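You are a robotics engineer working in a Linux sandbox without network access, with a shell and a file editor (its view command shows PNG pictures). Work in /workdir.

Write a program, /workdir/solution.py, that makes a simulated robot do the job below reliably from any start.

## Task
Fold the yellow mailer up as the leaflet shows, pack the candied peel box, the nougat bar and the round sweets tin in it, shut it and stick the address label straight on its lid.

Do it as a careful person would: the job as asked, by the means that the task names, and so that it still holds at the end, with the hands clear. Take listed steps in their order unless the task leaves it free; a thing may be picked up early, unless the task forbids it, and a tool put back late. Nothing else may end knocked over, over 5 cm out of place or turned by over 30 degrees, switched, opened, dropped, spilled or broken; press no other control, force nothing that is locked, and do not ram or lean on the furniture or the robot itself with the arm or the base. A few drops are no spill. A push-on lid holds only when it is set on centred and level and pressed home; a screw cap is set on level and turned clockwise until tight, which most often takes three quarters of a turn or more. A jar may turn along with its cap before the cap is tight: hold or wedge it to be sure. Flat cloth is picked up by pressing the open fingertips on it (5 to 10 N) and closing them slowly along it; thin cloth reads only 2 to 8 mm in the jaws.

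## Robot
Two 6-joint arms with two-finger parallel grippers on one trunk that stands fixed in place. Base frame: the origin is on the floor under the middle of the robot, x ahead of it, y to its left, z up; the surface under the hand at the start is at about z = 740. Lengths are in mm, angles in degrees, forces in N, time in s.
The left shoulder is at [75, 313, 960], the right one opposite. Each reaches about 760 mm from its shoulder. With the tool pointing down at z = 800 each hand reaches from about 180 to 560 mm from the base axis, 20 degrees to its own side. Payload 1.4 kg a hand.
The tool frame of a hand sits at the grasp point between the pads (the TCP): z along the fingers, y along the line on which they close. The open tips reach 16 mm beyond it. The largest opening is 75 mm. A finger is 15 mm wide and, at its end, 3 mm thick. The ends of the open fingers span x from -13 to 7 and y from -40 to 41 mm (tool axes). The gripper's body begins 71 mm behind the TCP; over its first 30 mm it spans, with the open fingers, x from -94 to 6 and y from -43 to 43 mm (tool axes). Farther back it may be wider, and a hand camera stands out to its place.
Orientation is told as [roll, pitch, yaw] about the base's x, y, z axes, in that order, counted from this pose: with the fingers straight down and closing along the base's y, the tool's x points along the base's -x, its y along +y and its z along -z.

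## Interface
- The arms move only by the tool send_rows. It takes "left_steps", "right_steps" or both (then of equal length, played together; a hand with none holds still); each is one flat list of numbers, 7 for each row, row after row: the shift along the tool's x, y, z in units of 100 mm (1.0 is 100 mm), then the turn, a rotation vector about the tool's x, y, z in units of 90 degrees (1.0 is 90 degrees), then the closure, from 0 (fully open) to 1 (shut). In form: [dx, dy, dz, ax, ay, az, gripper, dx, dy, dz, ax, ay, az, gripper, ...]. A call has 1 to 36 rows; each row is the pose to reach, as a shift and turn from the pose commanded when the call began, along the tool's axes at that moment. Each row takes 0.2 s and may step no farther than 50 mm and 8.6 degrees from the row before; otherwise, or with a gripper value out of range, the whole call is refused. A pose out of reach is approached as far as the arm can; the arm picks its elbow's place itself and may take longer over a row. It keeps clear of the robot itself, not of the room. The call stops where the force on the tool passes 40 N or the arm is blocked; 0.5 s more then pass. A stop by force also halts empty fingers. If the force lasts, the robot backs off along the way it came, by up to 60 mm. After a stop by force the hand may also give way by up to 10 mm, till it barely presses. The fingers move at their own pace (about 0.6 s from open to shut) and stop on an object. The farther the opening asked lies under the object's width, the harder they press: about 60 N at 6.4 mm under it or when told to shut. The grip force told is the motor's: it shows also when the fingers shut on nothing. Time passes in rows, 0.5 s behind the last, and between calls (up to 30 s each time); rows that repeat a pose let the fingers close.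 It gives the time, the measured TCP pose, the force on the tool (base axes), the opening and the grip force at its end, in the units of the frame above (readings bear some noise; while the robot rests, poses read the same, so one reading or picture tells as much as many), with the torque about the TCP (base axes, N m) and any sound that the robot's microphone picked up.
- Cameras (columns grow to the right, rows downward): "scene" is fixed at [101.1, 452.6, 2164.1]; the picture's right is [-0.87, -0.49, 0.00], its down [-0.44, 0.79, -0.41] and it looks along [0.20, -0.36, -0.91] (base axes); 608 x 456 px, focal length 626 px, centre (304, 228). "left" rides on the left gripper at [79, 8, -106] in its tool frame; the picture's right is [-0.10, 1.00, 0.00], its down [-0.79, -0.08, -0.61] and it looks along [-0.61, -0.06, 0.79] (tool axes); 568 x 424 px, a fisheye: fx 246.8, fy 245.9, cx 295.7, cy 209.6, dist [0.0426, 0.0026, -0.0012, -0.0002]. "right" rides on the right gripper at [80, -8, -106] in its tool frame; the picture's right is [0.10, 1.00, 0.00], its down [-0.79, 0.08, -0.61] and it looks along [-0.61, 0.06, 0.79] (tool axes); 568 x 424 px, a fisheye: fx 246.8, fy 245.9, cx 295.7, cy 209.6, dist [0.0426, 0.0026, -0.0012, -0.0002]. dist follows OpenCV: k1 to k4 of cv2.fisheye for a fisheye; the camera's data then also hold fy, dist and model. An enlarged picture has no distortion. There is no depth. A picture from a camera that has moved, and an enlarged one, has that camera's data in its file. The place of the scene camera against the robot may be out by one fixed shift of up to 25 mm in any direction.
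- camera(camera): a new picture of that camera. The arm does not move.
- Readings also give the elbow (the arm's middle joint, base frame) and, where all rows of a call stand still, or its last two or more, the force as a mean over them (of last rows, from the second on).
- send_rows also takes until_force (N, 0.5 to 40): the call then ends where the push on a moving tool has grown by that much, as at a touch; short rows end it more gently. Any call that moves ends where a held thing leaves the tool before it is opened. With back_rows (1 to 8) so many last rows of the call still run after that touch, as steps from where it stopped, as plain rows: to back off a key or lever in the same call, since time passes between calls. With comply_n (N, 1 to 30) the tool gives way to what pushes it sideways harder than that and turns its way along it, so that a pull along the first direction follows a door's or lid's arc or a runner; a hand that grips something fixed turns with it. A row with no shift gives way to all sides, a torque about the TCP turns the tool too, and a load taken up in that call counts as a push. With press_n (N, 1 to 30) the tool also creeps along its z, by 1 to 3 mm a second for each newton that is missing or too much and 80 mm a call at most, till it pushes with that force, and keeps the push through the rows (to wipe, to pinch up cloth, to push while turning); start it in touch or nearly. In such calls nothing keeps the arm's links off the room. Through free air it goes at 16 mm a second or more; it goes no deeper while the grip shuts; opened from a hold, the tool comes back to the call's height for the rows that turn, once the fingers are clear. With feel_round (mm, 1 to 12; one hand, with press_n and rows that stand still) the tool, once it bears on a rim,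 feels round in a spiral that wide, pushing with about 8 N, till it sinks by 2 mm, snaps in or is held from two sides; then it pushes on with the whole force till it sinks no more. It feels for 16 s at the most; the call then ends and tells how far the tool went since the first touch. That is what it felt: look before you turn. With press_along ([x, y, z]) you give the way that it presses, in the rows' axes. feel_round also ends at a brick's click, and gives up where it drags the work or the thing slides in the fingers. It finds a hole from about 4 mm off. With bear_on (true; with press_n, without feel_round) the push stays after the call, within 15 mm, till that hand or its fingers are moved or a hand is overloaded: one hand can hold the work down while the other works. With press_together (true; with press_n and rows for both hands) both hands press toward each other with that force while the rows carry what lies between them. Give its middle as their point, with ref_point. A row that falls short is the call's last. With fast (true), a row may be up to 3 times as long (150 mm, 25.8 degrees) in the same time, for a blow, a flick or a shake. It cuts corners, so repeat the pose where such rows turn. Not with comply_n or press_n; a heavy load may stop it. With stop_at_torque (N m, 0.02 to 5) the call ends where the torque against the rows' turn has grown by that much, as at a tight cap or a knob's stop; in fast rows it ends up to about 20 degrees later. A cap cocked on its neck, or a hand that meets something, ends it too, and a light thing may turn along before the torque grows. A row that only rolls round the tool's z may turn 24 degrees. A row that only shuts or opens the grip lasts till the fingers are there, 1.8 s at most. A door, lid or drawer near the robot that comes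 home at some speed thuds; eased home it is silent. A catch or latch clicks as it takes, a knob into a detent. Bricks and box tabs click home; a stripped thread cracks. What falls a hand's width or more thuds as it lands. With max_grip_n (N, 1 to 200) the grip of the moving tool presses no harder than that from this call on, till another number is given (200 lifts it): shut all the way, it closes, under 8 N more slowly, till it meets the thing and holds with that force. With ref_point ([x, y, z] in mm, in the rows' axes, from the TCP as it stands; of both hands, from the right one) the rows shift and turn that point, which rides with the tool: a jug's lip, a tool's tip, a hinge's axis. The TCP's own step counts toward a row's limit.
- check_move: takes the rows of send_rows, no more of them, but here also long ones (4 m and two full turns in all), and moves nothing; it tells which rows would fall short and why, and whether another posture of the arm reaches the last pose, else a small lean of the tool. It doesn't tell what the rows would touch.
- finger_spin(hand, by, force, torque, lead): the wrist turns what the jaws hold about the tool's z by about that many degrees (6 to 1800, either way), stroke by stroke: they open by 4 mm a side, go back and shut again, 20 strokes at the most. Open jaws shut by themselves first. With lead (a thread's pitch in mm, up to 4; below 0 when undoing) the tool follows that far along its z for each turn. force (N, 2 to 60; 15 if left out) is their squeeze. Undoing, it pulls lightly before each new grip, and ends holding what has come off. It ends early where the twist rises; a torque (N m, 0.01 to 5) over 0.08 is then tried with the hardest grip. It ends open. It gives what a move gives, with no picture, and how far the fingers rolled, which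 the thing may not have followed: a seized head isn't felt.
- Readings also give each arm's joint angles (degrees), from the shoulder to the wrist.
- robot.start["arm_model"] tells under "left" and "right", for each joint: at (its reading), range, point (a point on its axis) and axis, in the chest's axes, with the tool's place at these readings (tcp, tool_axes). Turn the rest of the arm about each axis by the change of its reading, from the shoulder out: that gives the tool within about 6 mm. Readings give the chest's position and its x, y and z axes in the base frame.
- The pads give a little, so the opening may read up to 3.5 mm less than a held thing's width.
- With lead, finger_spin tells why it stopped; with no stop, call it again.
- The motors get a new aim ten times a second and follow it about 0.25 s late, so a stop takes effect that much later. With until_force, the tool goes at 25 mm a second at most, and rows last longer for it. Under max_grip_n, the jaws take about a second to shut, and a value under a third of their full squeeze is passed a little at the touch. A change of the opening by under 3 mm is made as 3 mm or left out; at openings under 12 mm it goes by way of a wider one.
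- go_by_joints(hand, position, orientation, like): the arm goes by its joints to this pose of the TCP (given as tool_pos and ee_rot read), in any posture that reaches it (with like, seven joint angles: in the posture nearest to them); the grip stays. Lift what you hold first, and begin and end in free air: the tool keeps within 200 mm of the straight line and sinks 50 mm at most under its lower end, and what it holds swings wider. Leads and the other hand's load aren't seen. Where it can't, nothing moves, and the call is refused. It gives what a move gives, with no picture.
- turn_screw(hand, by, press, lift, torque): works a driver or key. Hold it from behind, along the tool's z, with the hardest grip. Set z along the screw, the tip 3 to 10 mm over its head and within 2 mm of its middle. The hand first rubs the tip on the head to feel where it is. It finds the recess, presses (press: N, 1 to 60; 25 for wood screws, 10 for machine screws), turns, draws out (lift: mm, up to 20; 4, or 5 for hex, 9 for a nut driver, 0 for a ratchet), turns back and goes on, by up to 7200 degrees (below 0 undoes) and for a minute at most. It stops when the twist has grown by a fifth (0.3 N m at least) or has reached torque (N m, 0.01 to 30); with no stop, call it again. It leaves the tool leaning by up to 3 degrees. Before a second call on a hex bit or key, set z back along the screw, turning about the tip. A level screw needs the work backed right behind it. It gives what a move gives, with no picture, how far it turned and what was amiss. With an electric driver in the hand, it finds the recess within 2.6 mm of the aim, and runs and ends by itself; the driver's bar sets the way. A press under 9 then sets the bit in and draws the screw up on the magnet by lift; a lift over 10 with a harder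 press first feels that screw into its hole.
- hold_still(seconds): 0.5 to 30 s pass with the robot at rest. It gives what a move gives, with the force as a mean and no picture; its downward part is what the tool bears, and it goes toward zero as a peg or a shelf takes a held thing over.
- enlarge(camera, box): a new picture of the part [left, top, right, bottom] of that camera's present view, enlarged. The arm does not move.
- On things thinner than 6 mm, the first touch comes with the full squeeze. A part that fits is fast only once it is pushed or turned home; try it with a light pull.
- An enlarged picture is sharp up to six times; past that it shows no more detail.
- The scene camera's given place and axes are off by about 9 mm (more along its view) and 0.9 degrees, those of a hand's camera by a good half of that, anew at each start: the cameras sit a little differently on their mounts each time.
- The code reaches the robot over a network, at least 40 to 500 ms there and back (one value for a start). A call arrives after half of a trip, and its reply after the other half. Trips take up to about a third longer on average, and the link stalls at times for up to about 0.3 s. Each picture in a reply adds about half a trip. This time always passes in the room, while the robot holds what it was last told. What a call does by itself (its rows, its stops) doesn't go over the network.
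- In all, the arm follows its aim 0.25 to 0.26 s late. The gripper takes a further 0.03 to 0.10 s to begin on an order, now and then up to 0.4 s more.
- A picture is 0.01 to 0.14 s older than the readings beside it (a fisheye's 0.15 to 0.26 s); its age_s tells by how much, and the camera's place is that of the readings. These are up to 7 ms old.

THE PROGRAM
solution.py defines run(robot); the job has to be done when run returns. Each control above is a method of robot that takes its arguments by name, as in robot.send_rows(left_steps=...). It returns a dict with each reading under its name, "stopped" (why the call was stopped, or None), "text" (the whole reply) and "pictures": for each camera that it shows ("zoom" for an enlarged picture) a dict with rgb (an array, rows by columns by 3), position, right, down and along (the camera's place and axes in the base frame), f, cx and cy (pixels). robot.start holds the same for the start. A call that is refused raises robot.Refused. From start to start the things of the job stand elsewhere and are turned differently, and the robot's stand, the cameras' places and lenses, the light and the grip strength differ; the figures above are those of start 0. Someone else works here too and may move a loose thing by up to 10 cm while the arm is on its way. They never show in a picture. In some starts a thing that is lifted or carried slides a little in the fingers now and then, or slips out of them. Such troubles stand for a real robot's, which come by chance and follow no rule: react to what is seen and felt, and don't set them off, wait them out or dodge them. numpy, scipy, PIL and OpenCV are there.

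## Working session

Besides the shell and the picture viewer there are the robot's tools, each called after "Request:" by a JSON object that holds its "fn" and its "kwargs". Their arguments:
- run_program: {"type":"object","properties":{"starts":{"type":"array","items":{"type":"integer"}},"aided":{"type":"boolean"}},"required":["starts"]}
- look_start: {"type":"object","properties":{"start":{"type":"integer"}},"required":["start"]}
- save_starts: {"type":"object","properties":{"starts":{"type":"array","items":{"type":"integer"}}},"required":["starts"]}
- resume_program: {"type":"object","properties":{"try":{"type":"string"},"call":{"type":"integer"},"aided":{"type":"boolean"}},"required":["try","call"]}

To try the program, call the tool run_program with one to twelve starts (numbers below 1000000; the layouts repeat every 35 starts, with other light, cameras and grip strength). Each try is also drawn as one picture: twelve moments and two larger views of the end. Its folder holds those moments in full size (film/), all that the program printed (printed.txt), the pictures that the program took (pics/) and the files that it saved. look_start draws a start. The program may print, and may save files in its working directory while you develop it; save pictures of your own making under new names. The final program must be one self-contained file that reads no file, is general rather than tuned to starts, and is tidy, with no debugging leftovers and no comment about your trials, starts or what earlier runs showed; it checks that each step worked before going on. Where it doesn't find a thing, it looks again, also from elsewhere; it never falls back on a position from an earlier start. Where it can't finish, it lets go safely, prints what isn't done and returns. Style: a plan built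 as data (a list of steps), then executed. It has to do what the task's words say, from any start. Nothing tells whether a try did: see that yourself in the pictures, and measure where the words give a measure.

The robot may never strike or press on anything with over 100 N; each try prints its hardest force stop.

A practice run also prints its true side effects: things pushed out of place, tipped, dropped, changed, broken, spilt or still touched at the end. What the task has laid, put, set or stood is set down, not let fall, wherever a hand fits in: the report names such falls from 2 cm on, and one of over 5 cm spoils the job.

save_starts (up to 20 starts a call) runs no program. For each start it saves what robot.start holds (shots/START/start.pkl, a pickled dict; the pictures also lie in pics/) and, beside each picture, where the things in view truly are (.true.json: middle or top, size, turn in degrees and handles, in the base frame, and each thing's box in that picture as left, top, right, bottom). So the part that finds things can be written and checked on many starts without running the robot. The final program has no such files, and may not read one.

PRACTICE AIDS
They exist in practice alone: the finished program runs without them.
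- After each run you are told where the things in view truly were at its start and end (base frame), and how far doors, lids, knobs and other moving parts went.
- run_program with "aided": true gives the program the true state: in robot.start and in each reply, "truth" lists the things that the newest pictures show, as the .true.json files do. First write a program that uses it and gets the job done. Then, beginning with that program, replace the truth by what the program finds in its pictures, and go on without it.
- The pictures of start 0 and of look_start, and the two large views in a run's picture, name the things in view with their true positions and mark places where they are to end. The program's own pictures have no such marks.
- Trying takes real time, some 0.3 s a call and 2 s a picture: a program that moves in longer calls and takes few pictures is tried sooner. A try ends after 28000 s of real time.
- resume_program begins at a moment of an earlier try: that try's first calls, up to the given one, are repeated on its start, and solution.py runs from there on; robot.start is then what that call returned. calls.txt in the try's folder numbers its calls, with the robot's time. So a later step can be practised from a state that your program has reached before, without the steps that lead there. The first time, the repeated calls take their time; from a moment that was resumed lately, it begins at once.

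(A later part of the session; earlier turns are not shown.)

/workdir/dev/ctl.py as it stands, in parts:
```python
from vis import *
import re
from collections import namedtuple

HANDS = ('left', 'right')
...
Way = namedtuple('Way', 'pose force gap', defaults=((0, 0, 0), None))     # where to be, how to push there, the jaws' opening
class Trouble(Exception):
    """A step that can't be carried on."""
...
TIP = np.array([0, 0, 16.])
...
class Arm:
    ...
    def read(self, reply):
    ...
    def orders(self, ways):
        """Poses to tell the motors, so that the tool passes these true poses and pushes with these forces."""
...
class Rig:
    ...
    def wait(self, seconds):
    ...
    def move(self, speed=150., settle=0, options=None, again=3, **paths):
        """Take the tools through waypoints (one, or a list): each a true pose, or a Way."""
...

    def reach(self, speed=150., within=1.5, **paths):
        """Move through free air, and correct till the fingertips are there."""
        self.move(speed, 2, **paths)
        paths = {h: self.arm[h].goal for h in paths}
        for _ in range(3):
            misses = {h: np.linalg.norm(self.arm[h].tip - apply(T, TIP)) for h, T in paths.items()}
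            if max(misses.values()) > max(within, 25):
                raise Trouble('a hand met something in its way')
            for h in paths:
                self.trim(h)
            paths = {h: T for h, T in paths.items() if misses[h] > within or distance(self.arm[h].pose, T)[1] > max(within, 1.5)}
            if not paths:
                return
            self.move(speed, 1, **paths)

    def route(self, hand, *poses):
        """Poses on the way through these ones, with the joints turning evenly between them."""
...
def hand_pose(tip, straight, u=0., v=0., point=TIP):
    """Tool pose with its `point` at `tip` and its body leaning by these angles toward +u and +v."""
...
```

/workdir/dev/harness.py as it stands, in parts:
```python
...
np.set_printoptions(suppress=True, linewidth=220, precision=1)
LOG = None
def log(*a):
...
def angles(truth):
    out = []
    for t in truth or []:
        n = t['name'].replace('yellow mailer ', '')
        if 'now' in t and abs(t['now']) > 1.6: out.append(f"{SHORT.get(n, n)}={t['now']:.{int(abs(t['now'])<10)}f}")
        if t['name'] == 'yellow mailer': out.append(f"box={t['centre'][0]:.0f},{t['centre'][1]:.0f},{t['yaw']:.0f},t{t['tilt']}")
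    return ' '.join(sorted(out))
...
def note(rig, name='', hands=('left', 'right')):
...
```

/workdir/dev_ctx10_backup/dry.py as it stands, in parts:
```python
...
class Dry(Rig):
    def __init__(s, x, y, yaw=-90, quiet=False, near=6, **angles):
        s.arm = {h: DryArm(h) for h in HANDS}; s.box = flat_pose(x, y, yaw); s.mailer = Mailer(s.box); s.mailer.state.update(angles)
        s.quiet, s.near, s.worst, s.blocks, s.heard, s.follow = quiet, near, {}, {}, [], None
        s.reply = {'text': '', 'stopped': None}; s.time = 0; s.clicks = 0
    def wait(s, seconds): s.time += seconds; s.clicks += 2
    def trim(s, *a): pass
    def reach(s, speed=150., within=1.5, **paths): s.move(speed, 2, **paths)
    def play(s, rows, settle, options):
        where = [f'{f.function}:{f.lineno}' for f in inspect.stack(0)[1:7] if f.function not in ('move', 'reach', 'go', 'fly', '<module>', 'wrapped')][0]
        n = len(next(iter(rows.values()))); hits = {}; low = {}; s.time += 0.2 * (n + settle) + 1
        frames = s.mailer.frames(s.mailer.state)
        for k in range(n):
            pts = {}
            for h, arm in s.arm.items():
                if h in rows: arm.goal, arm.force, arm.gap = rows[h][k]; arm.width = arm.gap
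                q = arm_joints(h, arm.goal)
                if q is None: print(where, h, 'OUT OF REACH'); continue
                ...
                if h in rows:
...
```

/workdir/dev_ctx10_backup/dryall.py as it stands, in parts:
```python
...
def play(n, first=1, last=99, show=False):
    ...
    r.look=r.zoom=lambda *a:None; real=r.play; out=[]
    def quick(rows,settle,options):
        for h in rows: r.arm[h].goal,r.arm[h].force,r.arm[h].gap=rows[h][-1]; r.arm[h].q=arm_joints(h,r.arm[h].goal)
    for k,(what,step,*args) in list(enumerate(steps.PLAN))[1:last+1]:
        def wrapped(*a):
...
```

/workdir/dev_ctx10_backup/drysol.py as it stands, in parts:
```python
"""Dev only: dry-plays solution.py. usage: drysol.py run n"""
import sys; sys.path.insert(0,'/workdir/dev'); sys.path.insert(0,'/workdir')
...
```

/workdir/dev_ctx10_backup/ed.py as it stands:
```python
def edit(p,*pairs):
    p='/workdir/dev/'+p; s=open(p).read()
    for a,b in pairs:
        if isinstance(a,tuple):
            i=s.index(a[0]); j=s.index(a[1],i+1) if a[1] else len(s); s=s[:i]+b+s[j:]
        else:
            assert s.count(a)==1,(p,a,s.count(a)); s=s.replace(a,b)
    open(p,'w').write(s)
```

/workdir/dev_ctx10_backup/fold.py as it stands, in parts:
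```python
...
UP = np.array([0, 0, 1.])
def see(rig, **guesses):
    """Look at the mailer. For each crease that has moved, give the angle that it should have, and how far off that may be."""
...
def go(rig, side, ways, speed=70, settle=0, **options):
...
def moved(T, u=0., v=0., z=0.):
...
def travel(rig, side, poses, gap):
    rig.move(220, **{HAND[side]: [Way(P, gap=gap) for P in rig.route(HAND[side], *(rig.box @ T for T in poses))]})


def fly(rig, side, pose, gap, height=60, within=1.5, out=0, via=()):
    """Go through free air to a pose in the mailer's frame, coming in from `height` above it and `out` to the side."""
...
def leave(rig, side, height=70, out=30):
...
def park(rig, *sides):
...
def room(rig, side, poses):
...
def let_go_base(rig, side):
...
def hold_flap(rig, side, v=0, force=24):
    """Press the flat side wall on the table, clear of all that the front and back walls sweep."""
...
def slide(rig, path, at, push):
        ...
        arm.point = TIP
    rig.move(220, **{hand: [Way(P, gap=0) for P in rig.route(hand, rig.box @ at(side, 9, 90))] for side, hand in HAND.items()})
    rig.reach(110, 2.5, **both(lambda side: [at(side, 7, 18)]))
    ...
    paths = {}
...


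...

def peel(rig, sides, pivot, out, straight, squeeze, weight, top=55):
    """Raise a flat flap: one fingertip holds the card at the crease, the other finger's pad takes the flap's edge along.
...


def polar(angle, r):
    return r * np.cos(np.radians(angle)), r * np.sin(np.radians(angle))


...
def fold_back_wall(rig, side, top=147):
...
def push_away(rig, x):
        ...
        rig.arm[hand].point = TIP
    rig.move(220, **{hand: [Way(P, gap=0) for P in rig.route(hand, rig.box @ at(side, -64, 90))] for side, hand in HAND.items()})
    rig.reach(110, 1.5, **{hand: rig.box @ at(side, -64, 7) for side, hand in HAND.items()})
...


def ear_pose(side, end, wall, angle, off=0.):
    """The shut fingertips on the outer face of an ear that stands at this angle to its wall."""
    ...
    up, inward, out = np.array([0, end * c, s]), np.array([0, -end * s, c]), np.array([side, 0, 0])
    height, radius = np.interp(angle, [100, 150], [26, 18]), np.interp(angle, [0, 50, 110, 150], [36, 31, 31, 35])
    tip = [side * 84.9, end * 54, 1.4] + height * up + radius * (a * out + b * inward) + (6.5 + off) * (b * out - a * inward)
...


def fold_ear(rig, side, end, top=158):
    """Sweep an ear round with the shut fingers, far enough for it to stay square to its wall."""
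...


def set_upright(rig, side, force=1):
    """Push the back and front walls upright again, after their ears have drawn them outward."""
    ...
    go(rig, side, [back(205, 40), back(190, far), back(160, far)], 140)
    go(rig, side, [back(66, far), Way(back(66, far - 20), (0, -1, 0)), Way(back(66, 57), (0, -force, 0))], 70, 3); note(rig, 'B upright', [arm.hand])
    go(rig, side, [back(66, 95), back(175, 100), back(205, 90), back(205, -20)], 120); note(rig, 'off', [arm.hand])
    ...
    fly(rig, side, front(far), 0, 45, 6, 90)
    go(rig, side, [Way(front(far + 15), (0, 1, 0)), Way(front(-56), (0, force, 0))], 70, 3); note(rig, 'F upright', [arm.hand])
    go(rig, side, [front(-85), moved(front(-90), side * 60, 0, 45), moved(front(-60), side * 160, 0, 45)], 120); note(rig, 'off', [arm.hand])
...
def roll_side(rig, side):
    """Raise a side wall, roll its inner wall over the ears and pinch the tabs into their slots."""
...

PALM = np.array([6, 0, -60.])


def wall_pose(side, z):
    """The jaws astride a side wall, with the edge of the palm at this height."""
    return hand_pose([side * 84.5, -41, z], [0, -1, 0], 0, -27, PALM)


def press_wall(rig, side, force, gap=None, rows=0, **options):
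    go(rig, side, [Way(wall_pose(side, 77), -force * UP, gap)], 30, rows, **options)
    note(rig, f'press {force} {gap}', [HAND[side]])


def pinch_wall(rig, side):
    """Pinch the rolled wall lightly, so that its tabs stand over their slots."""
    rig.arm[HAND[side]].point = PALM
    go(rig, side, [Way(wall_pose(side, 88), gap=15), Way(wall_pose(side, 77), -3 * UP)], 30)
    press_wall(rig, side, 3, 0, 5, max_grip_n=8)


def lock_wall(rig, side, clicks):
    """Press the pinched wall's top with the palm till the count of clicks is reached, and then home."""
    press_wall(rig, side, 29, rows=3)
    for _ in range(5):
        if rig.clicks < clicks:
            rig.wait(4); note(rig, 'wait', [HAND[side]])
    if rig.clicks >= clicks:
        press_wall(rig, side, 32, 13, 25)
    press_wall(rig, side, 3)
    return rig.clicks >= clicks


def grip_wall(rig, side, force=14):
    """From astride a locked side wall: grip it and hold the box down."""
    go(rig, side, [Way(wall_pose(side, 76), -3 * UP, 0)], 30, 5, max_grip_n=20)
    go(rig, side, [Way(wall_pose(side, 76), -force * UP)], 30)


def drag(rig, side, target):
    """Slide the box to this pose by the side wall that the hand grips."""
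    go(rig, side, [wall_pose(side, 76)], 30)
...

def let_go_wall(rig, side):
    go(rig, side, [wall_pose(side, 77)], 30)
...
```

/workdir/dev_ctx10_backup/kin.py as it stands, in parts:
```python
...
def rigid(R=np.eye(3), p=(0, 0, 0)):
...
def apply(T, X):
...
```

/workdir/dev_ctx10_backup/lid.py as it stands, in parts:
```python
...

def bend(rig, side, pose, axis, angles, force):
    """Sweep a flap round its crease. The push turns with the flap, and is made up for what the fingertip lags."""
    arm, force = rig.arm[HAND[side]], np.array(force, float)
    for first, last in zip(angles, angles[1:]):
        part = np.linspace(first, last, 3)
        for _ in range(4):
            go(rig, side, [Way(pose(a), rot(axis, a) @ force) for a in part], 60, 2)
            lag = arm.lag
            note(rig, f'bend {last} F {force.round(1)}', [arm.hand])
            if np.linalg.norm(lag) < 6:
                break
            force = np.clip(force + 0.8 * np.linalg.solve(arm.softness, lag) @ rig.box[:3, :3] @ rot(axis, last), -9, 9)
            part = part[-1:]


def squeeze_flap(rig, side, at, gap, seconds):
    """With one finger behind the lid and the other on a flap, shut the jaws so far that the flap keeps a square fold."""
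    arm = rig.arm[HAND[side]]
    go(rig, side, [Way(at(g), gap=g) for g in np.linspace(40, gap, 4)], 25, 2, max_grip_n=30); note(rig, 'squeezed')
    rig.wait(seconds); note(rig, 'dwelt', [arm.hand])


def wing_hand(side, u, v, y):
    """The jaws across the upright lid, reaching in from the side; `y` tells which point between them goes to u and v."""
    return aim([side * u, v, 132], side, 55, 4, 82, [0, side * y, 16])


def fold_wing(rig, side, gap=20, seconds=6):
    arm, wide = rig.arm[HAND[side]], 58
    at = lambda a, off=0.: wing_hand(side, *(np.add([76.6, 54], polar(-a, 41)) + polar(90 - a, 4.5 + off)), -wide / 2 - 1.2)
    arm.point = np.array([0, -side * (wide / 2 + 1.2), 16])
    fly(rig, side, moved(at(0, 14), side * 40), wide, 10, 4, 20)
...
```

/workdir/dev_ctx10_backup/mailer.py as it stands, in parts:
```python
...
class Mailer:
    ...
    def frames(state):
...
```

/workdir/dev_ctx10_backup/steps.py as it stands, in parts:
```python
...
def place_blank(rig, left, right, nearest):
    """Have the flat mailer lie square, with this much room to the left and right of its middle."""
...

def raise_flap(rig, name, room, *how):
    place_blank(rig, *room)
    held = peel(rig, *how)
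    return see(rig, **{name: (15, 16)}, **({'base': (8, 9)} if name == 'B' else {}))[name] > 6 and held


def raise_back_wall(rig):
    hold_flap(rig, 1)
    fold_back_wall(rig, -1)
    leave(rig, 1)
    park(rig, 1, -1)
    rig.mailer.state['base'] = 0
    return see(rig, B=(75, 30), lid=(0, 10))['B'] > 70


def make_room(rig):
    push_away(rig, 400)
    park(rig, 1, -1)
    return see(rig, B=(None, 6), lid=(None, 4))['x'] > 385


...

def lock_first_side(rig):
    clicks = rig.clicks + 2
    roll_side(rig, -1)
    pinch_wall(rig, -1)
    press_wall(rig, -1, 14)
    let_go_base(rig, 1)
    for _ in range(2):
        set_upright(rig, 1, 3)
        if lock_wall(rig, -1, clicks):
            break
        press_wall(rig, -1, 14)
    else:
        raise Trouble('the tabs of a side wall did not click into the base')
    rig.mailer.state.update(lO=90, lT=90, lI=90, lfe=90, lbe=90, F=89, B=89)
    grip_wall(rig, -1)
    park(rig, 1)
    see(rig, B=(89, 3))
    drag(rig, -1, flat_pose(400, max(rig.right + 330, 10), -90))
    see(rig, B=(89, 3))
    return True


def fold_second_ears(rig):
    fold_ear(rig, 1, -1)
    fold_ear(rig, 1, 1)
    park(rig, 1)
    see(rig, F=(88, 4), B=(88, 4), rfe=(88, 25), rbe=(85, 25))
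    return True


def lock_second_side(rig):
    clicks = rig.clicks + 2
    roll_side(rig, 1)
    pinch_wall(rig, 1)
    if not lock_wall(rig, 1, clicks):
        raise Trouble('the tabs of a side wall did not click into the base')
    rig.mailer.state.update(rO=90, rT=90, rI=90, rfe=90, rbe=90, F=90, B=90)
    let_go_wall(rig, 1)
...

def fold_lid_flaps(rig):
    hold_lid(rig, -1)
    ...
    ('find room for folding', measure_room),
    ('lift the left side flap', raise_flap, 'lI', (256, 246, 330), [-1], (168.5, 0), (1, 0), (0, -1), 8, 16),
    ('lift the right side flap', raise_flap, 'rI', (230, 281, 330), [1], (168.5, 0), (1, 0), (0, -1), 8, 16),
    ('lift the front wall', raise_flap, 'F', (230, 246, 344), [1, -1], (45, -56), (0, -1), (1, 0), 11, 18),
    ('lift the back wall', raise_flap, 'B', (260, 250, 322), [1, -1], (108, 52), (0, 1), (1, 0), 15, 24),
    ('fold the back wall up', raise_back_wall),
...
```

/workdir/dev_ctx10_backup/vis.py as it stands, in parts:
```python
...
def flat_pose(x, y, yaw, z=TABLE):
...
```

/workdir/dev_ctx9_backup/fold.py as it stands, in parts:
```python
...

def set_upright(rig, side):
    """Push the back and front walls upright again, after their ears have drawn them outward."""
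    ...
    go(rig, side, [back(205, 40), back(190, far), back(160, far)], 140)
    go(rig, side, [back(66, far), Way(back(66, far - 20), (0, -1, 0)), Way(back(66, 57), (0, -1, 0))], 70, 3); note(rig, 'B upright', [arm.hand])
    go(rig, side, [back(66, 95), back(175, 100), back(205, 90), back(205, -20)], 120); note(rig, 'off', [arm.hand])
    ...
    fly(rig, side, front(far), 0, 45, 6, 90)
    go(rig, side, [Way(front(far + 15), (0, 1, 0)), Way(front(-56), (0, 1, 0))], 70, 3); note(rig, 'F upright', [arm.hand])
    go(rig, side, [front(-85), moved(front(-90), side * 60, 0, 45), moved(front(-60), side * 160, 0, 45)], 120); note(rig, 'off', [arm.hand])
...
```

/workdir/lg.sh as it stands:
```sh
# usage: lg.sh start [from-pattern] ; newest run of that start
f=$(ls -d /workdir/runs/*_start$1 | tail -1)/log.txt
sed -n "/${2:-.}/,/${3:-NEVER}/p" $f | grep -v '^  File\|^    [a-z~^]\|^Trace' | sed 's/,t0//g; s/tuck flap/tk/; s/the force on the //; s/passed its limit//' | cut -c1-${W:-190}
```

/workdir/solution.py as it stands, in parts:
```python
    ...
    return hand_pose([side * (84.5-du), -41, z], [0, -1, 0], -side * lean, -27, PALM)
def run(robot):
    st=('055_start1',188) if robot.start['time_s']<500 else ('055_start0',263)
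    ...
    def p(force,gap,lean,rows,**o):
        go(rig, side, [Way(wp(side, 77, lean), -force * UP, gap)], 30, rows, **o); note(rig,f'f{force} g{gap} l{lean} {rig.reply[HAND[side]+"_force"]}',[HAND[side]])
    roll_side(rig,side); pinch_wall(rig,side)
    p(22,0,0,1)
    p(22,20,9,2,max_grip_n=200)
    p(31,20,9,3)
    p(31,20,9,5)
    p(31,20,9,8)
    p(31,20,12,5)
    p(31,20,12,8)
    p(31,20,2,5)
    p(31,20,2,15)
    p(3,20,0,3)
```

Request:
{"fn": "resume_program", "kwargs": {"try": "055_start1", "call": 188, "aided": true}}

```text
start 1: the program ran to its end; ended at 512 s after 23 calls; force stops 0; side effects: parcel is still touched; parcel left side is still touched; parcel left inner is still touched; parcel left roll is still touched; picture: runs/059_start1/film.png
truly, at the start (base frame, mm): yellow mailer middle [364.0, -58.0, 741.0], turned -70.0 degrees; candied peel box middle [401.0, 362.0, 757.0], turned -128.0 degrees; yellow mailer inside top [368.0, -56.0, 743.0], turned -70.0 degrees; nougat bar middle [467.0, 317.0, 757.0], turned -121.0 degrees; round sweets tin middle [335.0, 407.0, 757.0], turned -124.0 degrees; address label middle [409.0, -397.0, 815.0], turned -105.0 degrees; yellow mailer front wall middle [279.0, -88.0, 741.0], turned to 0.0 degrees (shut 90.0, open 0.0); yellow mailer right front ear middle [317.0, -190.0, 741.0], turned to -0.0 degrees (shut 90.0, open 0.0); yellow mailer right outer wall middle [407.0, -175.0, 741.0], turned to -0.0 degrees (shut 90.0, open 0.0); yellow mailer left front ear middle [243.0, 15.0, 741.0], turned to -0.0 degrees (shut 90.0, open 0.0); yellow mailer back wall middle [449.0, -27.0, 741.0], turned to -0.0 degrees (shut 90.0, open 0.0); yellow mailer right wall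 top middle [420.0, -213.0, 741.0], turned to 0.0 degrees (shut 90.0, open 0.0); yellow mailer left outer wall middle [322.0, 60.0, 741.0], turned to -0.0 degrees (shut 90.0, open 0.0); yellow mailer right back ear middle [485.0, -130.0, 741.0], turned to 0.0 degrees (shut 90.0, open 0.0); yellow mailer right inner wall middle [433.0, -250.0, 741.0], turned to 0.0 degrees (shut 90.0, open 0.0); yellow mailer left back ear middle [411.0, 75.0, 741.0], turned to 0.0 degrees (shut 90.0, open 0.0)
truly, at the end (base frame, mm): yellow mailer middle [410.0, -45.0, 741.0], turned -88.0 degrees; candied peel box middle [401.0, 362.0, 757.0], turned -128.0 degrees; yellow mailer inside top [414.0, -45.0, 743.0], turned -88.0 degrees; nougat bar middle [467.0, 317.0, 757.0], turned -121.0 degrees; round sweets tin middle [335.0, 407.0, 757.0], turned -124.0 degrees; address label middle [409.0, -397.0, 815.0], turned -105.0 degrees; yellow mailer left outer wall middle [406.0, 43.0, 778.0], turned to 89.5 degrees (shut 90.0, open 0.0); yellow mailer left inner wall middle [407.0, 31.0, 782.0], turned to 104.2 degrees (shut 90.0, open 0.0); yellow mailer left front ear middle [371.0, 38.0, 780.0], turned to 89.4 degrees (shut 90.0, open 0.0); yellow mailer left back ear middle [442.0, 41.0, 780.0], turned to 89.4 degrees (shut 90.0, open 0.0); yellow mailer left wall top middle [406.0, 40.0, 816.0], turned to 66.9 degrees (shut 90.0, open 0.0); yellow mailer right outer wall middle [414.0, -170.0, 741.0], turned to 0.0 degrees (shut 90.0, open 0.0); yellow mailer right back ear middle [473.0, -152.0, 776.0], turned to -1.1 degrees (shut 90.0, open 0.0); yellow mailer right front ear middle [354.0, -156.0, 776.0], turned to -1.2 degrees (shut 90.0, open 0.0); yellow mailer back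 wall middle [469.0, -43.0, 778.0], turned to 81.5 degrees (shut 90.0, open 0.0); yellow mailer front wall middle [351.0, -48.0, 777.0], turned to 82.2 degrees (shut 90.0, open 0.0)
truly, parts that move: yellow mailer front wall turns from 90 (shut) to 0 (open) degrees: 0 at the start, 0 to 82.3 on the way, 82.2 at the end; yellow mailer right front ear turns from 90 (shut) to 0 (open) degrees: -0 at the start, -1.2 to -0 on the way, -1.2 at the end; yellow mailer right outer wall turns from 90 (shut) to 0 (open) degrees: -0 at the start, -0 to -0 on the way, 0 at the end; yellow mailer left front ear turns from 90 (shut) to 0 (open) degrees: -0 at the start, -0 to 95.3 on the way, 89.4 at the end; yellow mailer back wall turns from 90 (shut) to 0 (open) degrees: -0 at the start, -0 to 81.6 on the way, 81.5 at the end; yellow mailer right wall top turns from 90 (shut) to 0 (open) degrees: 0 at the start, 0 to 0.6 on the way, 0.6 at the end; yellow mailer left outer wall turns from 90 (shut) to 0 (open) degrees: -0 at the start, -0 to 90.9 on the way, 89.5 at the end; yellow mailer right back ear turns from 90 (shut) to 0 (open) degrees: 0 at the start, -1.1 to 0 on the way, -1.1 at the end
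```

```bash
cd /workdir; W=170 sh lg.sh 1 'press 3' | sed 's/lbe=90 lfe=90//; s/box=[^ ]*//'
```

```text
201 press 3 0 l:(-84,-40,81) e(0,1,4) L(-0,-28) w9.5 f7 | B=79 F=82  lI=122 lO=90 lT=58  
202 f22 g0 l0 [0.3, -0.3, 23.6] l:(-83,-40,77) e(1,1,0) L(-0,-28) w9.5 f24 | B=79 F=82  lI=121 lO=90 lT=58  
203 f22 g20 l9 [-0.9, 1.3, 23.3] l:(-77,-39,78) e(8,2,1) L(7,-27) w20.5 f23 | B=80 F=82  lI=118 lO=90 lT=60  
204 f31 g20 l9 [0.9, -1.8, 29.8] l:(-79,-41,73) e(6,-0,-4) L(7,-27) w20.2 f30 | B=80 F=82  lI=116 lO=90 lT=63  
205 f31 g20 l9 [1.8, -2.0, 30.6] l:(-79,-41,73) e(6,-0,-4) L(7,-27) w20.2 f31 | B=80 F=82  lI=114 lO=90 lT=64  
206 f31 g20 l9 [1.2, -2.8, 29.7] l:(-79,-41,73) e(6,-0,-4) L(7,-27) w20.2 f30 | B=81 F=82  lI=111 lO=90 lT=68  
207 f31 g20 l12 [-1.3, 1.9, 30.2] l:(-77,-41,73) e(7,-0,-4) L(9,-26) w21.0 f30 | B=81 F=82  lI=110 lO=90 lT=69 lbe=91 lfe=91 
208 f31 g20 l12 [-0.9, 0.8, 28.4] l:(-77,-41,73) e(7,0,-4) L(9,-26) w21.0 f28 | B=81 F=82  lI=110 lO=90 lT=69 lbe=91 lfe=91 
209 f31 g20 l2 [0.1, -4.2, 27.4] l:(-78,-39,77) e(6,2,-0) L(-0,-28) w19.8 f28 | B=82 F=82  lI=109 lO=90 lT=70  
210 f31 g20 l2 [1.1, -3.3, 27.4] l:(-78,-39,77) e(6,2,-0) L(-0,-28) w19.8 f28 | B=82 F=82  lI=109 lO=90 lT=70  
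211 f3 g20 l0 [0.9, -1.7, 1.9] l:(-80,-40,76) e(4,1,-1) L(-1,-28) w20.0 f3 | B=82 F=82  lI=104 lO=90 lT=67 lbe=89 lfe=89 
```

```bash
cd /workdir; python3 - <<'EOF'
s=open('solution.py').read()
s=s[:s.index('    roll_side(rig,side)')]+'''    roll_side(rig,side); pinch_wall(rig,side)
    p(22,0,0,1)
    p(31,13,0,8,max_grip_n=200)
    for l in (2,4,6,8): p(31,13,l,4)
    p(31,13,3,4)
    p(31,13,0,4)
    p(31,13,0,10)
    p(31,13,0,10)
    p(3,13,0,3)
'''
open('solution.py','w').write(s)
EOF
sed -i "s/{int(abs(t\['now'\])<10)}f/{int(abs(t['now'])<10 or FINE)}f/; s/^LOG = None/LOG = None; FINE = False/" dev/harness.py; sed -i 's/^def run(robot):/import harness; harness.FINE=True\ndef run(robot):/' solution.py
```

```text
(no output)
```

Request:
{"fn": "resume_program", "kwargs": {"try": "055_start1", "call": 188, "aided": true}}

```text
start 1: the program ran to its end; ended at 517 s after 26 calls; force stops 1, the hardest at 61 N; side effects: parcel is still touched; parcel flap is still touched; parcel left roll is still touched; picture: runs/060_start1/film.png
truly, at the start (base frame, mm): yellow mailer middle [364.0, -58.0, 741.0], turned -70.0 degrees; candied peel box middle [401.0, 362.0, 757.0], turned -128.0 degrees; yellow mailer inside top [368.0, -56.0, 743.0], turned -70.0 degrees; nougat bar middle [467.0, 317.0, 757.0], turned -121.0 degrees; round sweets tin middle [335.0, 407.0, 757.0], turned -124.0 degrees; address label middle [409.0, -397.0, 815.0], turned -105.0 degrees; yellow mailer front wall middle [279.0, -88.0, 741.0], turned to 0.0 degrees (shut 90.0, open 0.0); yellow mailer right front ear middle [317.0, -190.0, 741.0], turned to -0.0 degrees (shut 90.0, open 0.0); yellow mailer right outer wall middle [407.0, -175.0,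 741.0], turned to -0.0 degrees (shut 90.0, open 0.0); yellow mailer left front ear middle [243.0, 15.0, 741.0], turned to -0.0 degrees (shut 90.0, open 0.0); yellow mailer back wall middle [449.0, -27.0, 741.0], turned to -0.0 degrees (shut 90.0, open 0.0); yellow mailer right wall top middle [420.0, -213.0, 741.0], turned to 0.0 degrees (shut 90.0, open 0.0); yellow mailer left outer wall middle [322.0, 60.0, 741.0], turned to -0.0 degrees (shut 90.0, open 0.0); yellow mailer right back ear middle [485.0, -130.0, 741.0], turned to 0.0 degrees (shut 90.0, open 0.0); yellow mailer right inner wall middle [433.0, -250.0, 741.0], turned to 0.0 degrees (shut 90.0, open 0.0); yellow mailer left back ear middle [411.0, 75.0, 741.0], turned to 0.0 degrees (shut 90.0, open 0.0)
truly, at the end (base frame, mm): yellow mailer middle [409.0, -45.0, 741.0], turned -88.0 degrees; candied peel box middle [401.0, 362.0, 757.0], turned -128.0 degrees; yellow mailer inside top [413.0, -45.0, 743.0], turned -88.0 degrees; nougat bar middle [467.0, 317.0, 757.0], turned -121.0 degrees; round sweets tin middle [335.0, 407.0, 757.0], turned -124.0 degrees; address label middle [409.0, -397.0, 815.0], turned -105.0 degrees; yellow mailer left inner wall middle [406.0, 36.0, 779.0], turned to 89.9 degrees (shut 90.0, open 0.0); yellow mailer left outer wall middle [406.0, 43.0, 778.0], turned to 89.6 degrees (shut 90.0, open 0.0); yellow mailer left front ear middle [375.0, 38.0, 778.0], turned to 89.5 degrees (shut 90.0, open 0.0); yellow mailer left back ear middle [438.0, 41.0, 778.0], turned to 89.5 degrees (shut 90.0, open 0.0); yellow mailer left wall top middle [406.0, 40.0, 815.0], turned to 89.5 degrees (shut 90.0, open 0.0); yellow mailer right outer wall middle [414.0, -170.0, 741.0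], turned to 0.0 degrees (shut 90.0, open 0.0); yellow mailer right back ear middle [470.0, -152.0, 776.0], turned to -1.1 degrees (shut 90.0, open 0.0); yellow mailer right front ear middle [357.0, -156.0, 777.0], turned to -1.2 degrees (shut 90.0, open 0.0); yellow mailer back wall middle [465.0, -43.0, 778.0], turned to 86.8 degrees (shut 90.0, open 0.0); yellow mailer front wall middle [354.0, -47.0, 778.0], turned to 87.3 degrees (shut 90.0, open 0.0)
truly, parts that move: yellow mailer front wall turns from 90 (shut) to 0 (open) degrees: 0 at the start, 0 to 87.3 on the way, 87.3 at the end; yellow mailer right front ear turns from 90 (shut) to 0 (open) degrees: -0 at the start, -1.2 to -0 on the way, -1.2 at the end; yellow mailer right outer wall turns from 90 (shut) to 0 (open) degrees: -0 at the start, -0 to -0 on the way, 0 at the end; yellow mailer left front ear turns from 90 (shut) to 0 (open) degrees: -0 at the start, -0 to 96.6 on the way, 89.5 at the end; yellow mailer back wall turns from 90 (shut) to 0 (open) degrees: -0 at the start, -0 to 86.8 on the way, 86.8 at the end; yellow mailer right wall top turns from 90 (shut) to 0 (open) degrees: 0 at the start, 0 to 0.6 on the way, 0.6 at the end; yellow mailer left outer wall turns from 90 (shut) to 0 (open) degrees: -0 at the start, -0 to 91.1 on the way, 89.6 at the end; yellow mailer right back ear turns from 90 (shut) to 0 (open) degrees: 0 at the start, -1.1 to 0 on the way, -1.1 at the end
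```

```bash
cd /workdir; W=190 sh lg.sh 1 'press 3' | sed 's/lbe=.*//; s/box=[^ ]*//'
```

```text
201 press 3 0 l:(-84,-39,79) e(0,2,2) L(0,-28) w8.5 f5 | B=79.0 F=82.2  lI=121.4 lO=90.3 lT=58.2 
202 f22 g0 l0 [-1.6, -0.8, 25.5] l:(-83,-39,79) e(1,2,2) L(-0,-28) w8.5 f26 | B=79.2 F=82.2  lI=120.6 lO=90.3 lT=59.0 
   !203 send_rows stopped in row 2 (left hand): tool  at 61 N (the readings are from after the stop); the commanded pose is now the measured one []
205 f31 g13 l0 [2.3, -1.1, 31.1] l:(-83,-41,73) e(1,0,-4) L(-1,-27) w12.5 f31 | B=80.2 F=82.2  lI=113.1 lO=89.9 lT=64.1 
206 f31 g13 l2 [0.5, 1.2, 31.0] l:(-82,-41,73) e(2,-0,-4) L(1,-26) w12.5 f31 | B=80.6 F=82.2  lI=111.4 lO=89.9 lT=66.8 
207 f31 g13 l4 [1.5, 0.2, 31.2] l:(-82,-42,73) e(2,-1,-4) L(3,-26) w12.8 f31 | B=81.0 F=82.2  lI=109.9 lO=90.0 lT=70.1 
208 f31 g13 l6 [1.1, 2.0, 30.6] l:(-81,-42,72) e(3,-1,-5) L(4,-26) w13.5 f31 | B=81.5 F=82.2  lI=105.4 lO=90.3 lT=74.8 
209 f31 g13 l8 [-1.2, 3.5, 30.1] l:(-81,-41,72) e(4,-0,-5) L(5,-26) w14.5 f30 | B=82.1 F=82.4  lI=101.3 lO=90.4 lT=78.9 
   !210 send_rows None ['heard: click, click']
210 f31 g13 l3 [3.6, -1.3, 28.0] l:(-80,-40,75) e(4,1,-2) L(2,-28) w12.5 f28 | B=82.7 F=82.8  lI=98.4 lO=90.3 lT=81.9 
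211 f31 g13 l0 [2.4, -3.4, 26.6] l:(-81,-40,75) e(3,1,-2) L(-0,-28) w12.5 f27 | B=83.5 F=86.6  lI=91.1 lO=89.6 lT=89.3 
212 f31 g13 l0 [3.2, -4.2, 27.9] l:(-81,-40,75) e(3,1,-2) L(-0,-28) w12.5 f28 | B=83.8 F=86.9  lI=90.0 lO=89.6 lT=90.3 
213 f31 g13 l0 [1.7, -4.0, 27.5] l:(-81,-40,75) e(3,1,-2) L(-0,-28) w12.5 f28 | B=85.3 F=87.0  lI=90.0 lO=89.6 lT=90.3 
214 f3 g13 l0 [0.1, -0.1, 0.2] l:(-83,-41,74) e(1,0,-3) L(-0,-27) w12.5 f0 | B=86.8 F=87.3  lI=89.9 lO=89.6 lT=89.5 
```

```bash
cd /workdir/dev && python3 - <<'EOF'
from ed import edit
edit('fold.py',
("""    rig.move(220, **{HAND[side]: [Way(P, gap=gap) for P in rig.route(HAND[side], *(rig.box @ T for T in poses))]})
""","""    rig.reach(220, 45, **{HAND[side]: [Way(P, gap=gap) for P in rig.route(HAND[side], *(rig.box @ T for T in poses))]})
"""),
("""    rig.move(220, **{hand: [Way(P, gap=0) for P in rig.route(hand, rig.box @ at(side, 9, 90))]""","""    rig.reach(220, 45, **{hand: [Way(P, gap=0) for P in rig.route(hand, rig.box @ at(side, 9, 90))]"""),
("""    rig.move(220, **{hand: [Way(P, gap=0) for P in rig.route(hand, rig.box @ at(side, -64, 90))]""","""    rig.reach(220, 45, **{hand: [Way(P, gap=0) for P in rig.route(hand, rig.box @ at(side, -64, 90))]"""),
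(("def peel(","def polar("),'''def peel(rig, mirrors, pivot, out, straight, squeeze, weight, top):
    """Raise a flat flap: one fingertip holds the card at the crease, the other finger's pad takes the flap's edge along. The places are
    given for the mailer's right half, and `mirrors` tells which halves will do. The hand does it that can lean farthest."""
    def pose(mirror, lean, z=CARD):
        way, edge = np.array([mirror * out[0], out[1], 0.]), np.array([mirror * straight[0], straight[1], 0.])
        inner = np.array([0, -(OPEN / 2 + 1.2) * np.sign(np.cross(-UP, edge) @ way), 16])
        return hand_pose([mirror * pivot[0], pivot[1], z], edge, *(-lean * way[:2]), inner), inner, way
    spare = {(lean, s, m): room(rig, s, [pose(m, -2)[0], pose(m, lean)[0]])
             for s in HAND for m in mirrors if s == m or len(mirrors) == 1 for lean in range(20, top + 1, 5)}
    top, side, mirror = max(spare, key=lambda how: how[0] + 100 * min(spare[how] - 7, 0) + spare[how] / 100 + 6 * how[1] * how[2])
    arm, at = rig.arm[HAND[side]], lambda lean, z=CARD: pose(mirror, lean, z)[0]
    _, inner, way = pose(mirror, 0)
    push = -weight * UP - 2 * way
    arm.point = inner * [1, 0.4, 1]
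    travel(rig, side, [moved(at(5, 90), *-35 * way), moved(at(0, 45), *-20 * way)], OPEN)
    rig.reach(90, 1, **{arm.hand: rig.box @ at(-2, 22)})
    go(rig, side, [Way(at(-2), -2 * UP), Way(at(-2), -0.7 * weight * UP)], 30, 1)
    note(rig, 'down', [arm.hand])
    go(rig, side, [Way(at(-2), push, 0)], 30, 4, max_grip_n=squeeze)
    arm.point = inner
    note(rig, 'shut', [arm.hand])
    top = top if arm.width > 58 else 10
    go(rig, side, [Way(at(lean), push) for lean in np.linspace(0, top, 6)], 45, 2 if top > 45 else 25)
    held = arm.width > 58
    note(rig, f'top {top}', [arm.hand])
    go(rig, side, [Way(at(top), push, OPEN)], 40, 2)
    go(rig, side, [at(top, 5), at(top - 3, 30), at(max(top - 15, 20), 80)], 120, max_grip_n=200)
    park(rig, side)
    return held


'''),
(("def fold_ear(","def set_upright("),'''def bend(rig, side, pose, axis, angles, force):
    """Sweep a flap round its crease. The push turns with the flap, and is made up for what the fingertip lags. Tells whether it got there."""
    arm, force = rig.arm[HAND[side]], np.array(force, float)
    for first, last in zip(angles, angles[1:]):
        part = np.linspace(first, last, 3)
        for _ in range(4):
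            go(rig, side, [Way(pose(a), rot(axis, a) @ force) for a in part], 60, 2)
            lag = arm.lag
            note(rig, f'bend {last} F {force.round(1)}', [arm.hand])
            if np.linalg.norm(lag) < 6:
                break
            force = np.clip(force + 0.8 * np.linalg.solve(arm.softness, lag) @ rig.box[:3, :3] @ rot(axis, last), -9, 9)
            part = part[-1:]
    return np.linalg.norm(lag) < 12


def fold_ear(rig, side, end, top=158):
    """Sweep an ear round with the shut fingers, far enough for it to stay square to its wall."""
    arm = rig.arm[HAND[side]]
    arm.point = TIP
    wall = rig.mailer.state['B' if end > 0 else 'F']
    at = lambda angle, off=0.: ear_pose(side, end, wall + np.interp(angle, [0, 60, 130], [3, 3, -7]), angle, off)
    fly(rig, side, rigid(p=[side * 35, 0, 22]) @ at(0, 14), 0, 60, 4)
    rig.reach(90, 2.5, **{arm.hand: rig.box @ at(0, 14)})
    swept = bend(rig, side, at, (0, 0, -side * end), (0, 40, 80, 120, top), (0, -2 * end, 0))
    rig.wait(2)
    go(rig, side, [at(a) for a in (140, 120, 100, 80)] + [aim([side * 125, end * 5, 50], side, 50, -15), aim([side * 175, 0, 85], side, 50, -5)], 110); note(rig, 'ear off', [arm.hand])
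    return swept


'''),
("np.interp(angle, [0, 50, 110, 150], [36, 31, 31, 35])","np.interp(angle, [0, 50, 110, 150], [36, 33, 33, 35])"),
("def set_upright(rig, side, force=1):","def set_upright(rig, side):"),
("Way(back(66, 57), (0, -force, 0))","Way(back(66, 57), (0, -1, 0))"),
("Way(front(-56), (0, force, 0))","Way(front(-56), (0, 1, 0))"),
(("PALM = np.array","def let_go_wall"),'''PALM = np.array([6, 0, -60.])


def wall_pose(side, z, lean=0.):
    """The jaws astride a side wall, with the edge of the palm at this height; `lean` swings the fingertips outward."""
    return hand_pose([side * 84.5, -41, z], [0, -1, 0], -side * lean, -27, PALM)


def press_wall(rig, side, force, gap=None, rows=0, lean=0., **options):
    go(rig, side, [Way(wall_pose(side, 77, lean), -force * UP, gap)], 30, rows, **options)
    note(rig, f'press {force:.0f} {gap} {lean}', [HAND[side]])


def lock_wall(rig, side):
    """Press the rolled wall's top with the palm, while the inner fingertip sweeps its tabs over their slots; tells whether they clicked."""
    clicks, rig.arm[HAND[side]].point = rig.clicks, PALM
    go(rig, side, [Way(wall_pose(side, 88), gap=15), Way(wall_pose(side, 77), -3 * UP)], 30)
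    for wanted, gap in ((31, 13), (33, 12), (34, 14), (34, 13)):
        press_wall(rig, side, 3, 0, 5, max_grip_n=8)
        press_wall(rig, side, 20)
        force = wanted - 2
        for lean in (0, 0, 2, 4, 6, 8, 5, 2, 6, 3):
            if rig.clicks == clicks:
                press_wall(rig, side, force, gap, 5, lean)
                force = np.clip(force + 0.6 * (wanted - np.linalg.norm(rig.reply[HAND[side] + '_force'])), wanted - 6, wanted + 3)
        if rig.clicks > clicks:
            press_wall(rig, side, force, gap, 25, 1)
        press_wall(rig, side, 3)
        if rig.clicks > clicks:
            return True
    return False


def drag(rig, side, target):
    """From astride a locked side wall: grip it and slide the box to this pose."""
    go(rig, side, [Way(wall_pose(side, 76), gap=0)], 30, 5, max_grip_n=20)
    rig.box = rig.mailer.pose = target
    rig.reach(60, 3, **{HAND[side]: rig.box @ wall_pose(side, 76)})


'''))
edit('lid.py',(("def bend(","def squeeze_flap("),''))
edit('steps.py',
(("def raise_flap(","def make_room("),'''def raise_flap(rig, name, room, *how):
    place_blank(rig, *room)
    held = peel(rig, *how)
    if name == 'B':
        see(rig, B=(12, 8), base=(8, 9))
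        return held
    return see(rig, **{name: (15, 16)})[name] > 6 and held


def raise_back_wall(rig):
    hold_flap(rig, 1)
    rig.mailer.state['base'] = 0
    see(rig, B=(10, 11))
    fold_back_wall(rig, -1)
    leave(rig, 1)
    park(rig, 1, -1)
    return see(rig, B=(75, 30), lid=(0, 10))['B'] > 70


'''),
(("def lock_first_side(","def fold_lid_flaps("),'''def lock_first_side(rig):
    roll_side(rig, -1)
    if not lock_wall(rig, -1):
        raise Trouble('the tabs of a side wall did not click into the base')
    rig.mailer.state.update(lO=90, lT=90, lI=90, lfe=90, lbe=90, F=87, B=87)
    let_go_base(rig, 1)
    park(rig, 1)
    see(rig, B=(87, 3))
    drag(rig, -1, flat_pose(400, max(rig.right + 330, 10), -90))
    press_wall(rig, -1, 22, rows=3, lean=4)
    see(rig, B=(87, 3))
    return True


def fold_second_ears(rig):
    fold_ear(rig, 1, -1)
    fold_ear(rig, 1, 1)
    park(rig, 1)
    see(rig, B=(87, 4), rfe=(88, 25), rbe=(85, 25))
    return True


def lock_second_side(rig):
    roll_side(rig, 1)
    if not lock_wall(rig, 1):
        raise Trouble('the tabs of a side wall did not click into the base')
    rig.mailer.state.update(rO=90, rT=90, rI=90, rfe=90, rbe=90, F=90, B=90)
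    let_go_wall(rig, 1)
    park(rig, 1)
    drag(rig, -1, flat_pose(392, 15, -90))
    let_go_wall(rig, -1)
    park(rig, -1)
    see(rig, B=(90, 2), lid=(0, 5), lW=(0, 15), rW=(0, 15))
    return True


'''),
("(0, -1), 8, 16),\n    ('lift the right","(0, -1), 8, 15, 45),\n    ('lift the right"),
("(0, -1), 8, 16),\n    ('lift the front","(0, -1), 8, 15, 45),\n    ('lift the front"),
("(1, 0), 11, 18)","(1, 0), 11, 18, 55)"),("(1, 0), 15, 24)","(1, 0), 15, 23, 55)"))
EOF
cd ..; cp /tmp/sol_full.py solution.py
(timeout 500 python3 dev/dryall.py 1 12 4 9 > /tmp/d1.txt 2>&1 & timeout 500 python3 dev/dryall.py 1 12 0 12 > /tmp/d2.txt 2>&1; wait); cat /tmp/d1.txt /tmp/d2.txt; nproc
```

```text
Traceback (most recent call last):
  File "/workdir/dev/dryall.py", line 34, in <module>
    for n in sys.argv[3:]: play(int(n.rstrip('s')),int(sys.argv[1]),int(sys.argv[2]),n.endswith('s'))
                           ~~~~^^^^^^^^^^^^^^^^^^^^^^^^^^^^^^^^^^^^^^^^^^^^^^^^^^^^^^^^^^^^^^^^^^^^^^
  File "/workdir/dev/dryall.py", line 28, in play
    step(r,*args)
    ~~~~^^^^^^^^^
  File "/workdir/dev/steps.py", line 88, in lock_first_side
    if not lock_wall(rig, -1):
           ~~~~~~~~~^^^^^^^^^
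  File "/workdir/dev/fold.py", line 318, in lock_wall
    force = np.clip(force + 0.6 * (wanted - np.linalg.norm(rig.reply[HAND[side] + '_force'])), wanted - 6, wanted + 3)
                                                           ~~~~~~~~~^^^^^^^^^^^^^^^^^^^^^^^
KeyError: 'left_force'
Traceback (most recent call last):
  File "/workdir/dev/dryall.py", line 34, in <module>
    for n in sys.argv[3:]: play(int(n.rstrip('s')),int(sys.argv[1]),int(sys.argv[2]),n.endswith('s'))
                           ~~~~^^^^^^^^^^^^^^^^^^^^^^^^^^^^^^^^^^^^^^^^^^^^^^^^^^^^^^^^^^^^^^^^^^^^^^
  File "/workdir/dev/dryall.py", line 28, in play
    step(r,*args)
    ~~~~^^^^^^^^^
  File "/workdir/dev/steps.py", line 88, in lock_first_side
    if not lock_wall(rig, -1):
           ~~~~~~~~~^^^^^^^^^
  File "/workdir/dev/fold.py", line 318, in lock_wall
    force = np.clip(force + 0.6 * (wanted - np.linalg.norm(rig.reply[HAND[side] + '_force'])), wanted - 6, wanted + 3)
                                                           ~~~~~~~~~^^^^^^^^^^^^^^^^^^^^^^^
KeyError: 'left_force'
2
```

```bash
cd /workdir/dev && sed -i 's/, max_grip_n=200//' fold.py lid.py goods.py label.py && python3 - <<'EOF'
from ed import edit
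edit('ctl.py',("""    def reach(self, speed=150., within=1.5, **paths):""","""    def reach(self, speed=150., within=1.5, options=None, **paths):"""),
("""        self.move(speed, 2, **paths)
        paths = {h: self.arm[h].goal for h in paths}
        for _ in range(3):
            misses = {h: np.linalg.norm(self.arm[h].tip - apply(T, TIP)) for h, T in paths.items()}
""","""        self.move(speed, 2, options, **paths)
        paths = {h: self.arm[h].goal for h in paths}
        for _ in range(3):
            misses = {h: np.linalg.norm(self.arm[h].tip - apply(T, TIP)) for h, T in paths.items()}
            note_miss(self, misses)
"""),("import re\n","import re\nfrom harness import note_miss\n"))
edit('fold.py',("rig.reach(220, 45, **{HAND[side]: [Way(P, gap=gap)","rig.reach(220, 45, {'max_grip_n': 40}, **{HAND[side]: [Way(P, gap=gap)"))
edit('dry.py',("s.reply = {'text': '', 'stopped': None}","s.reply = {'text': '', 'stopped': None, 'left_force': [0,0,30], 'right_force': [0,0,30]}"),
("def reach(s, speed=150., within=1.5, **paths)","def reach(s, speed=150., within=1.5, options=None, **paths)"),
("        frames = s.mailer.frames(s.mailer.state)\n","        frames = s.mailer.frames(s.mailer.state); s.clicks += any(r[-1].force[2] < -26 for r in rows.values())\n"))
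edit('dryall.py',("    def quick(rows,settle,options):\n","    def quick(rows,settle,options):\n        r.clicks += any(x[-1].force[2] < -26 for x in rows.values())\n"))
open('harness.py','a').write('''def note_miss(rig, misses):
    if LOG and max(misses.values()) > 13: log(f'   miss {rig.robot.n}', {h: rig.arm[h].lag.round() for h in misses})
''')
EOF
cd ..; (timeout 500 python3 dev/dryall.py 1 12 4 9 > /tmp/d1.txt 2>&1 & timeout 500 python3 dev/dryall.py 1 12 0 12 > /tmp/d2.txt 2>&1; wait); cat /tmp/d1.txt /tmp/d2.txt; timeout 100 python3 dev/fake.py 9 2>&1 | tail -3
```

```text
4 610 528s [6] ml=-1@fold_back_wall:179 | [7] ml=7@push_away:209 | [9] ml=-5@leave:55
9 528 526s [4] ml=8@peel:151
0 609 487s [4] mr=7@peel:151
12 533 522s [2] ml=7@peel:151
ctl.Trouble: the mailer is not to be seen
```

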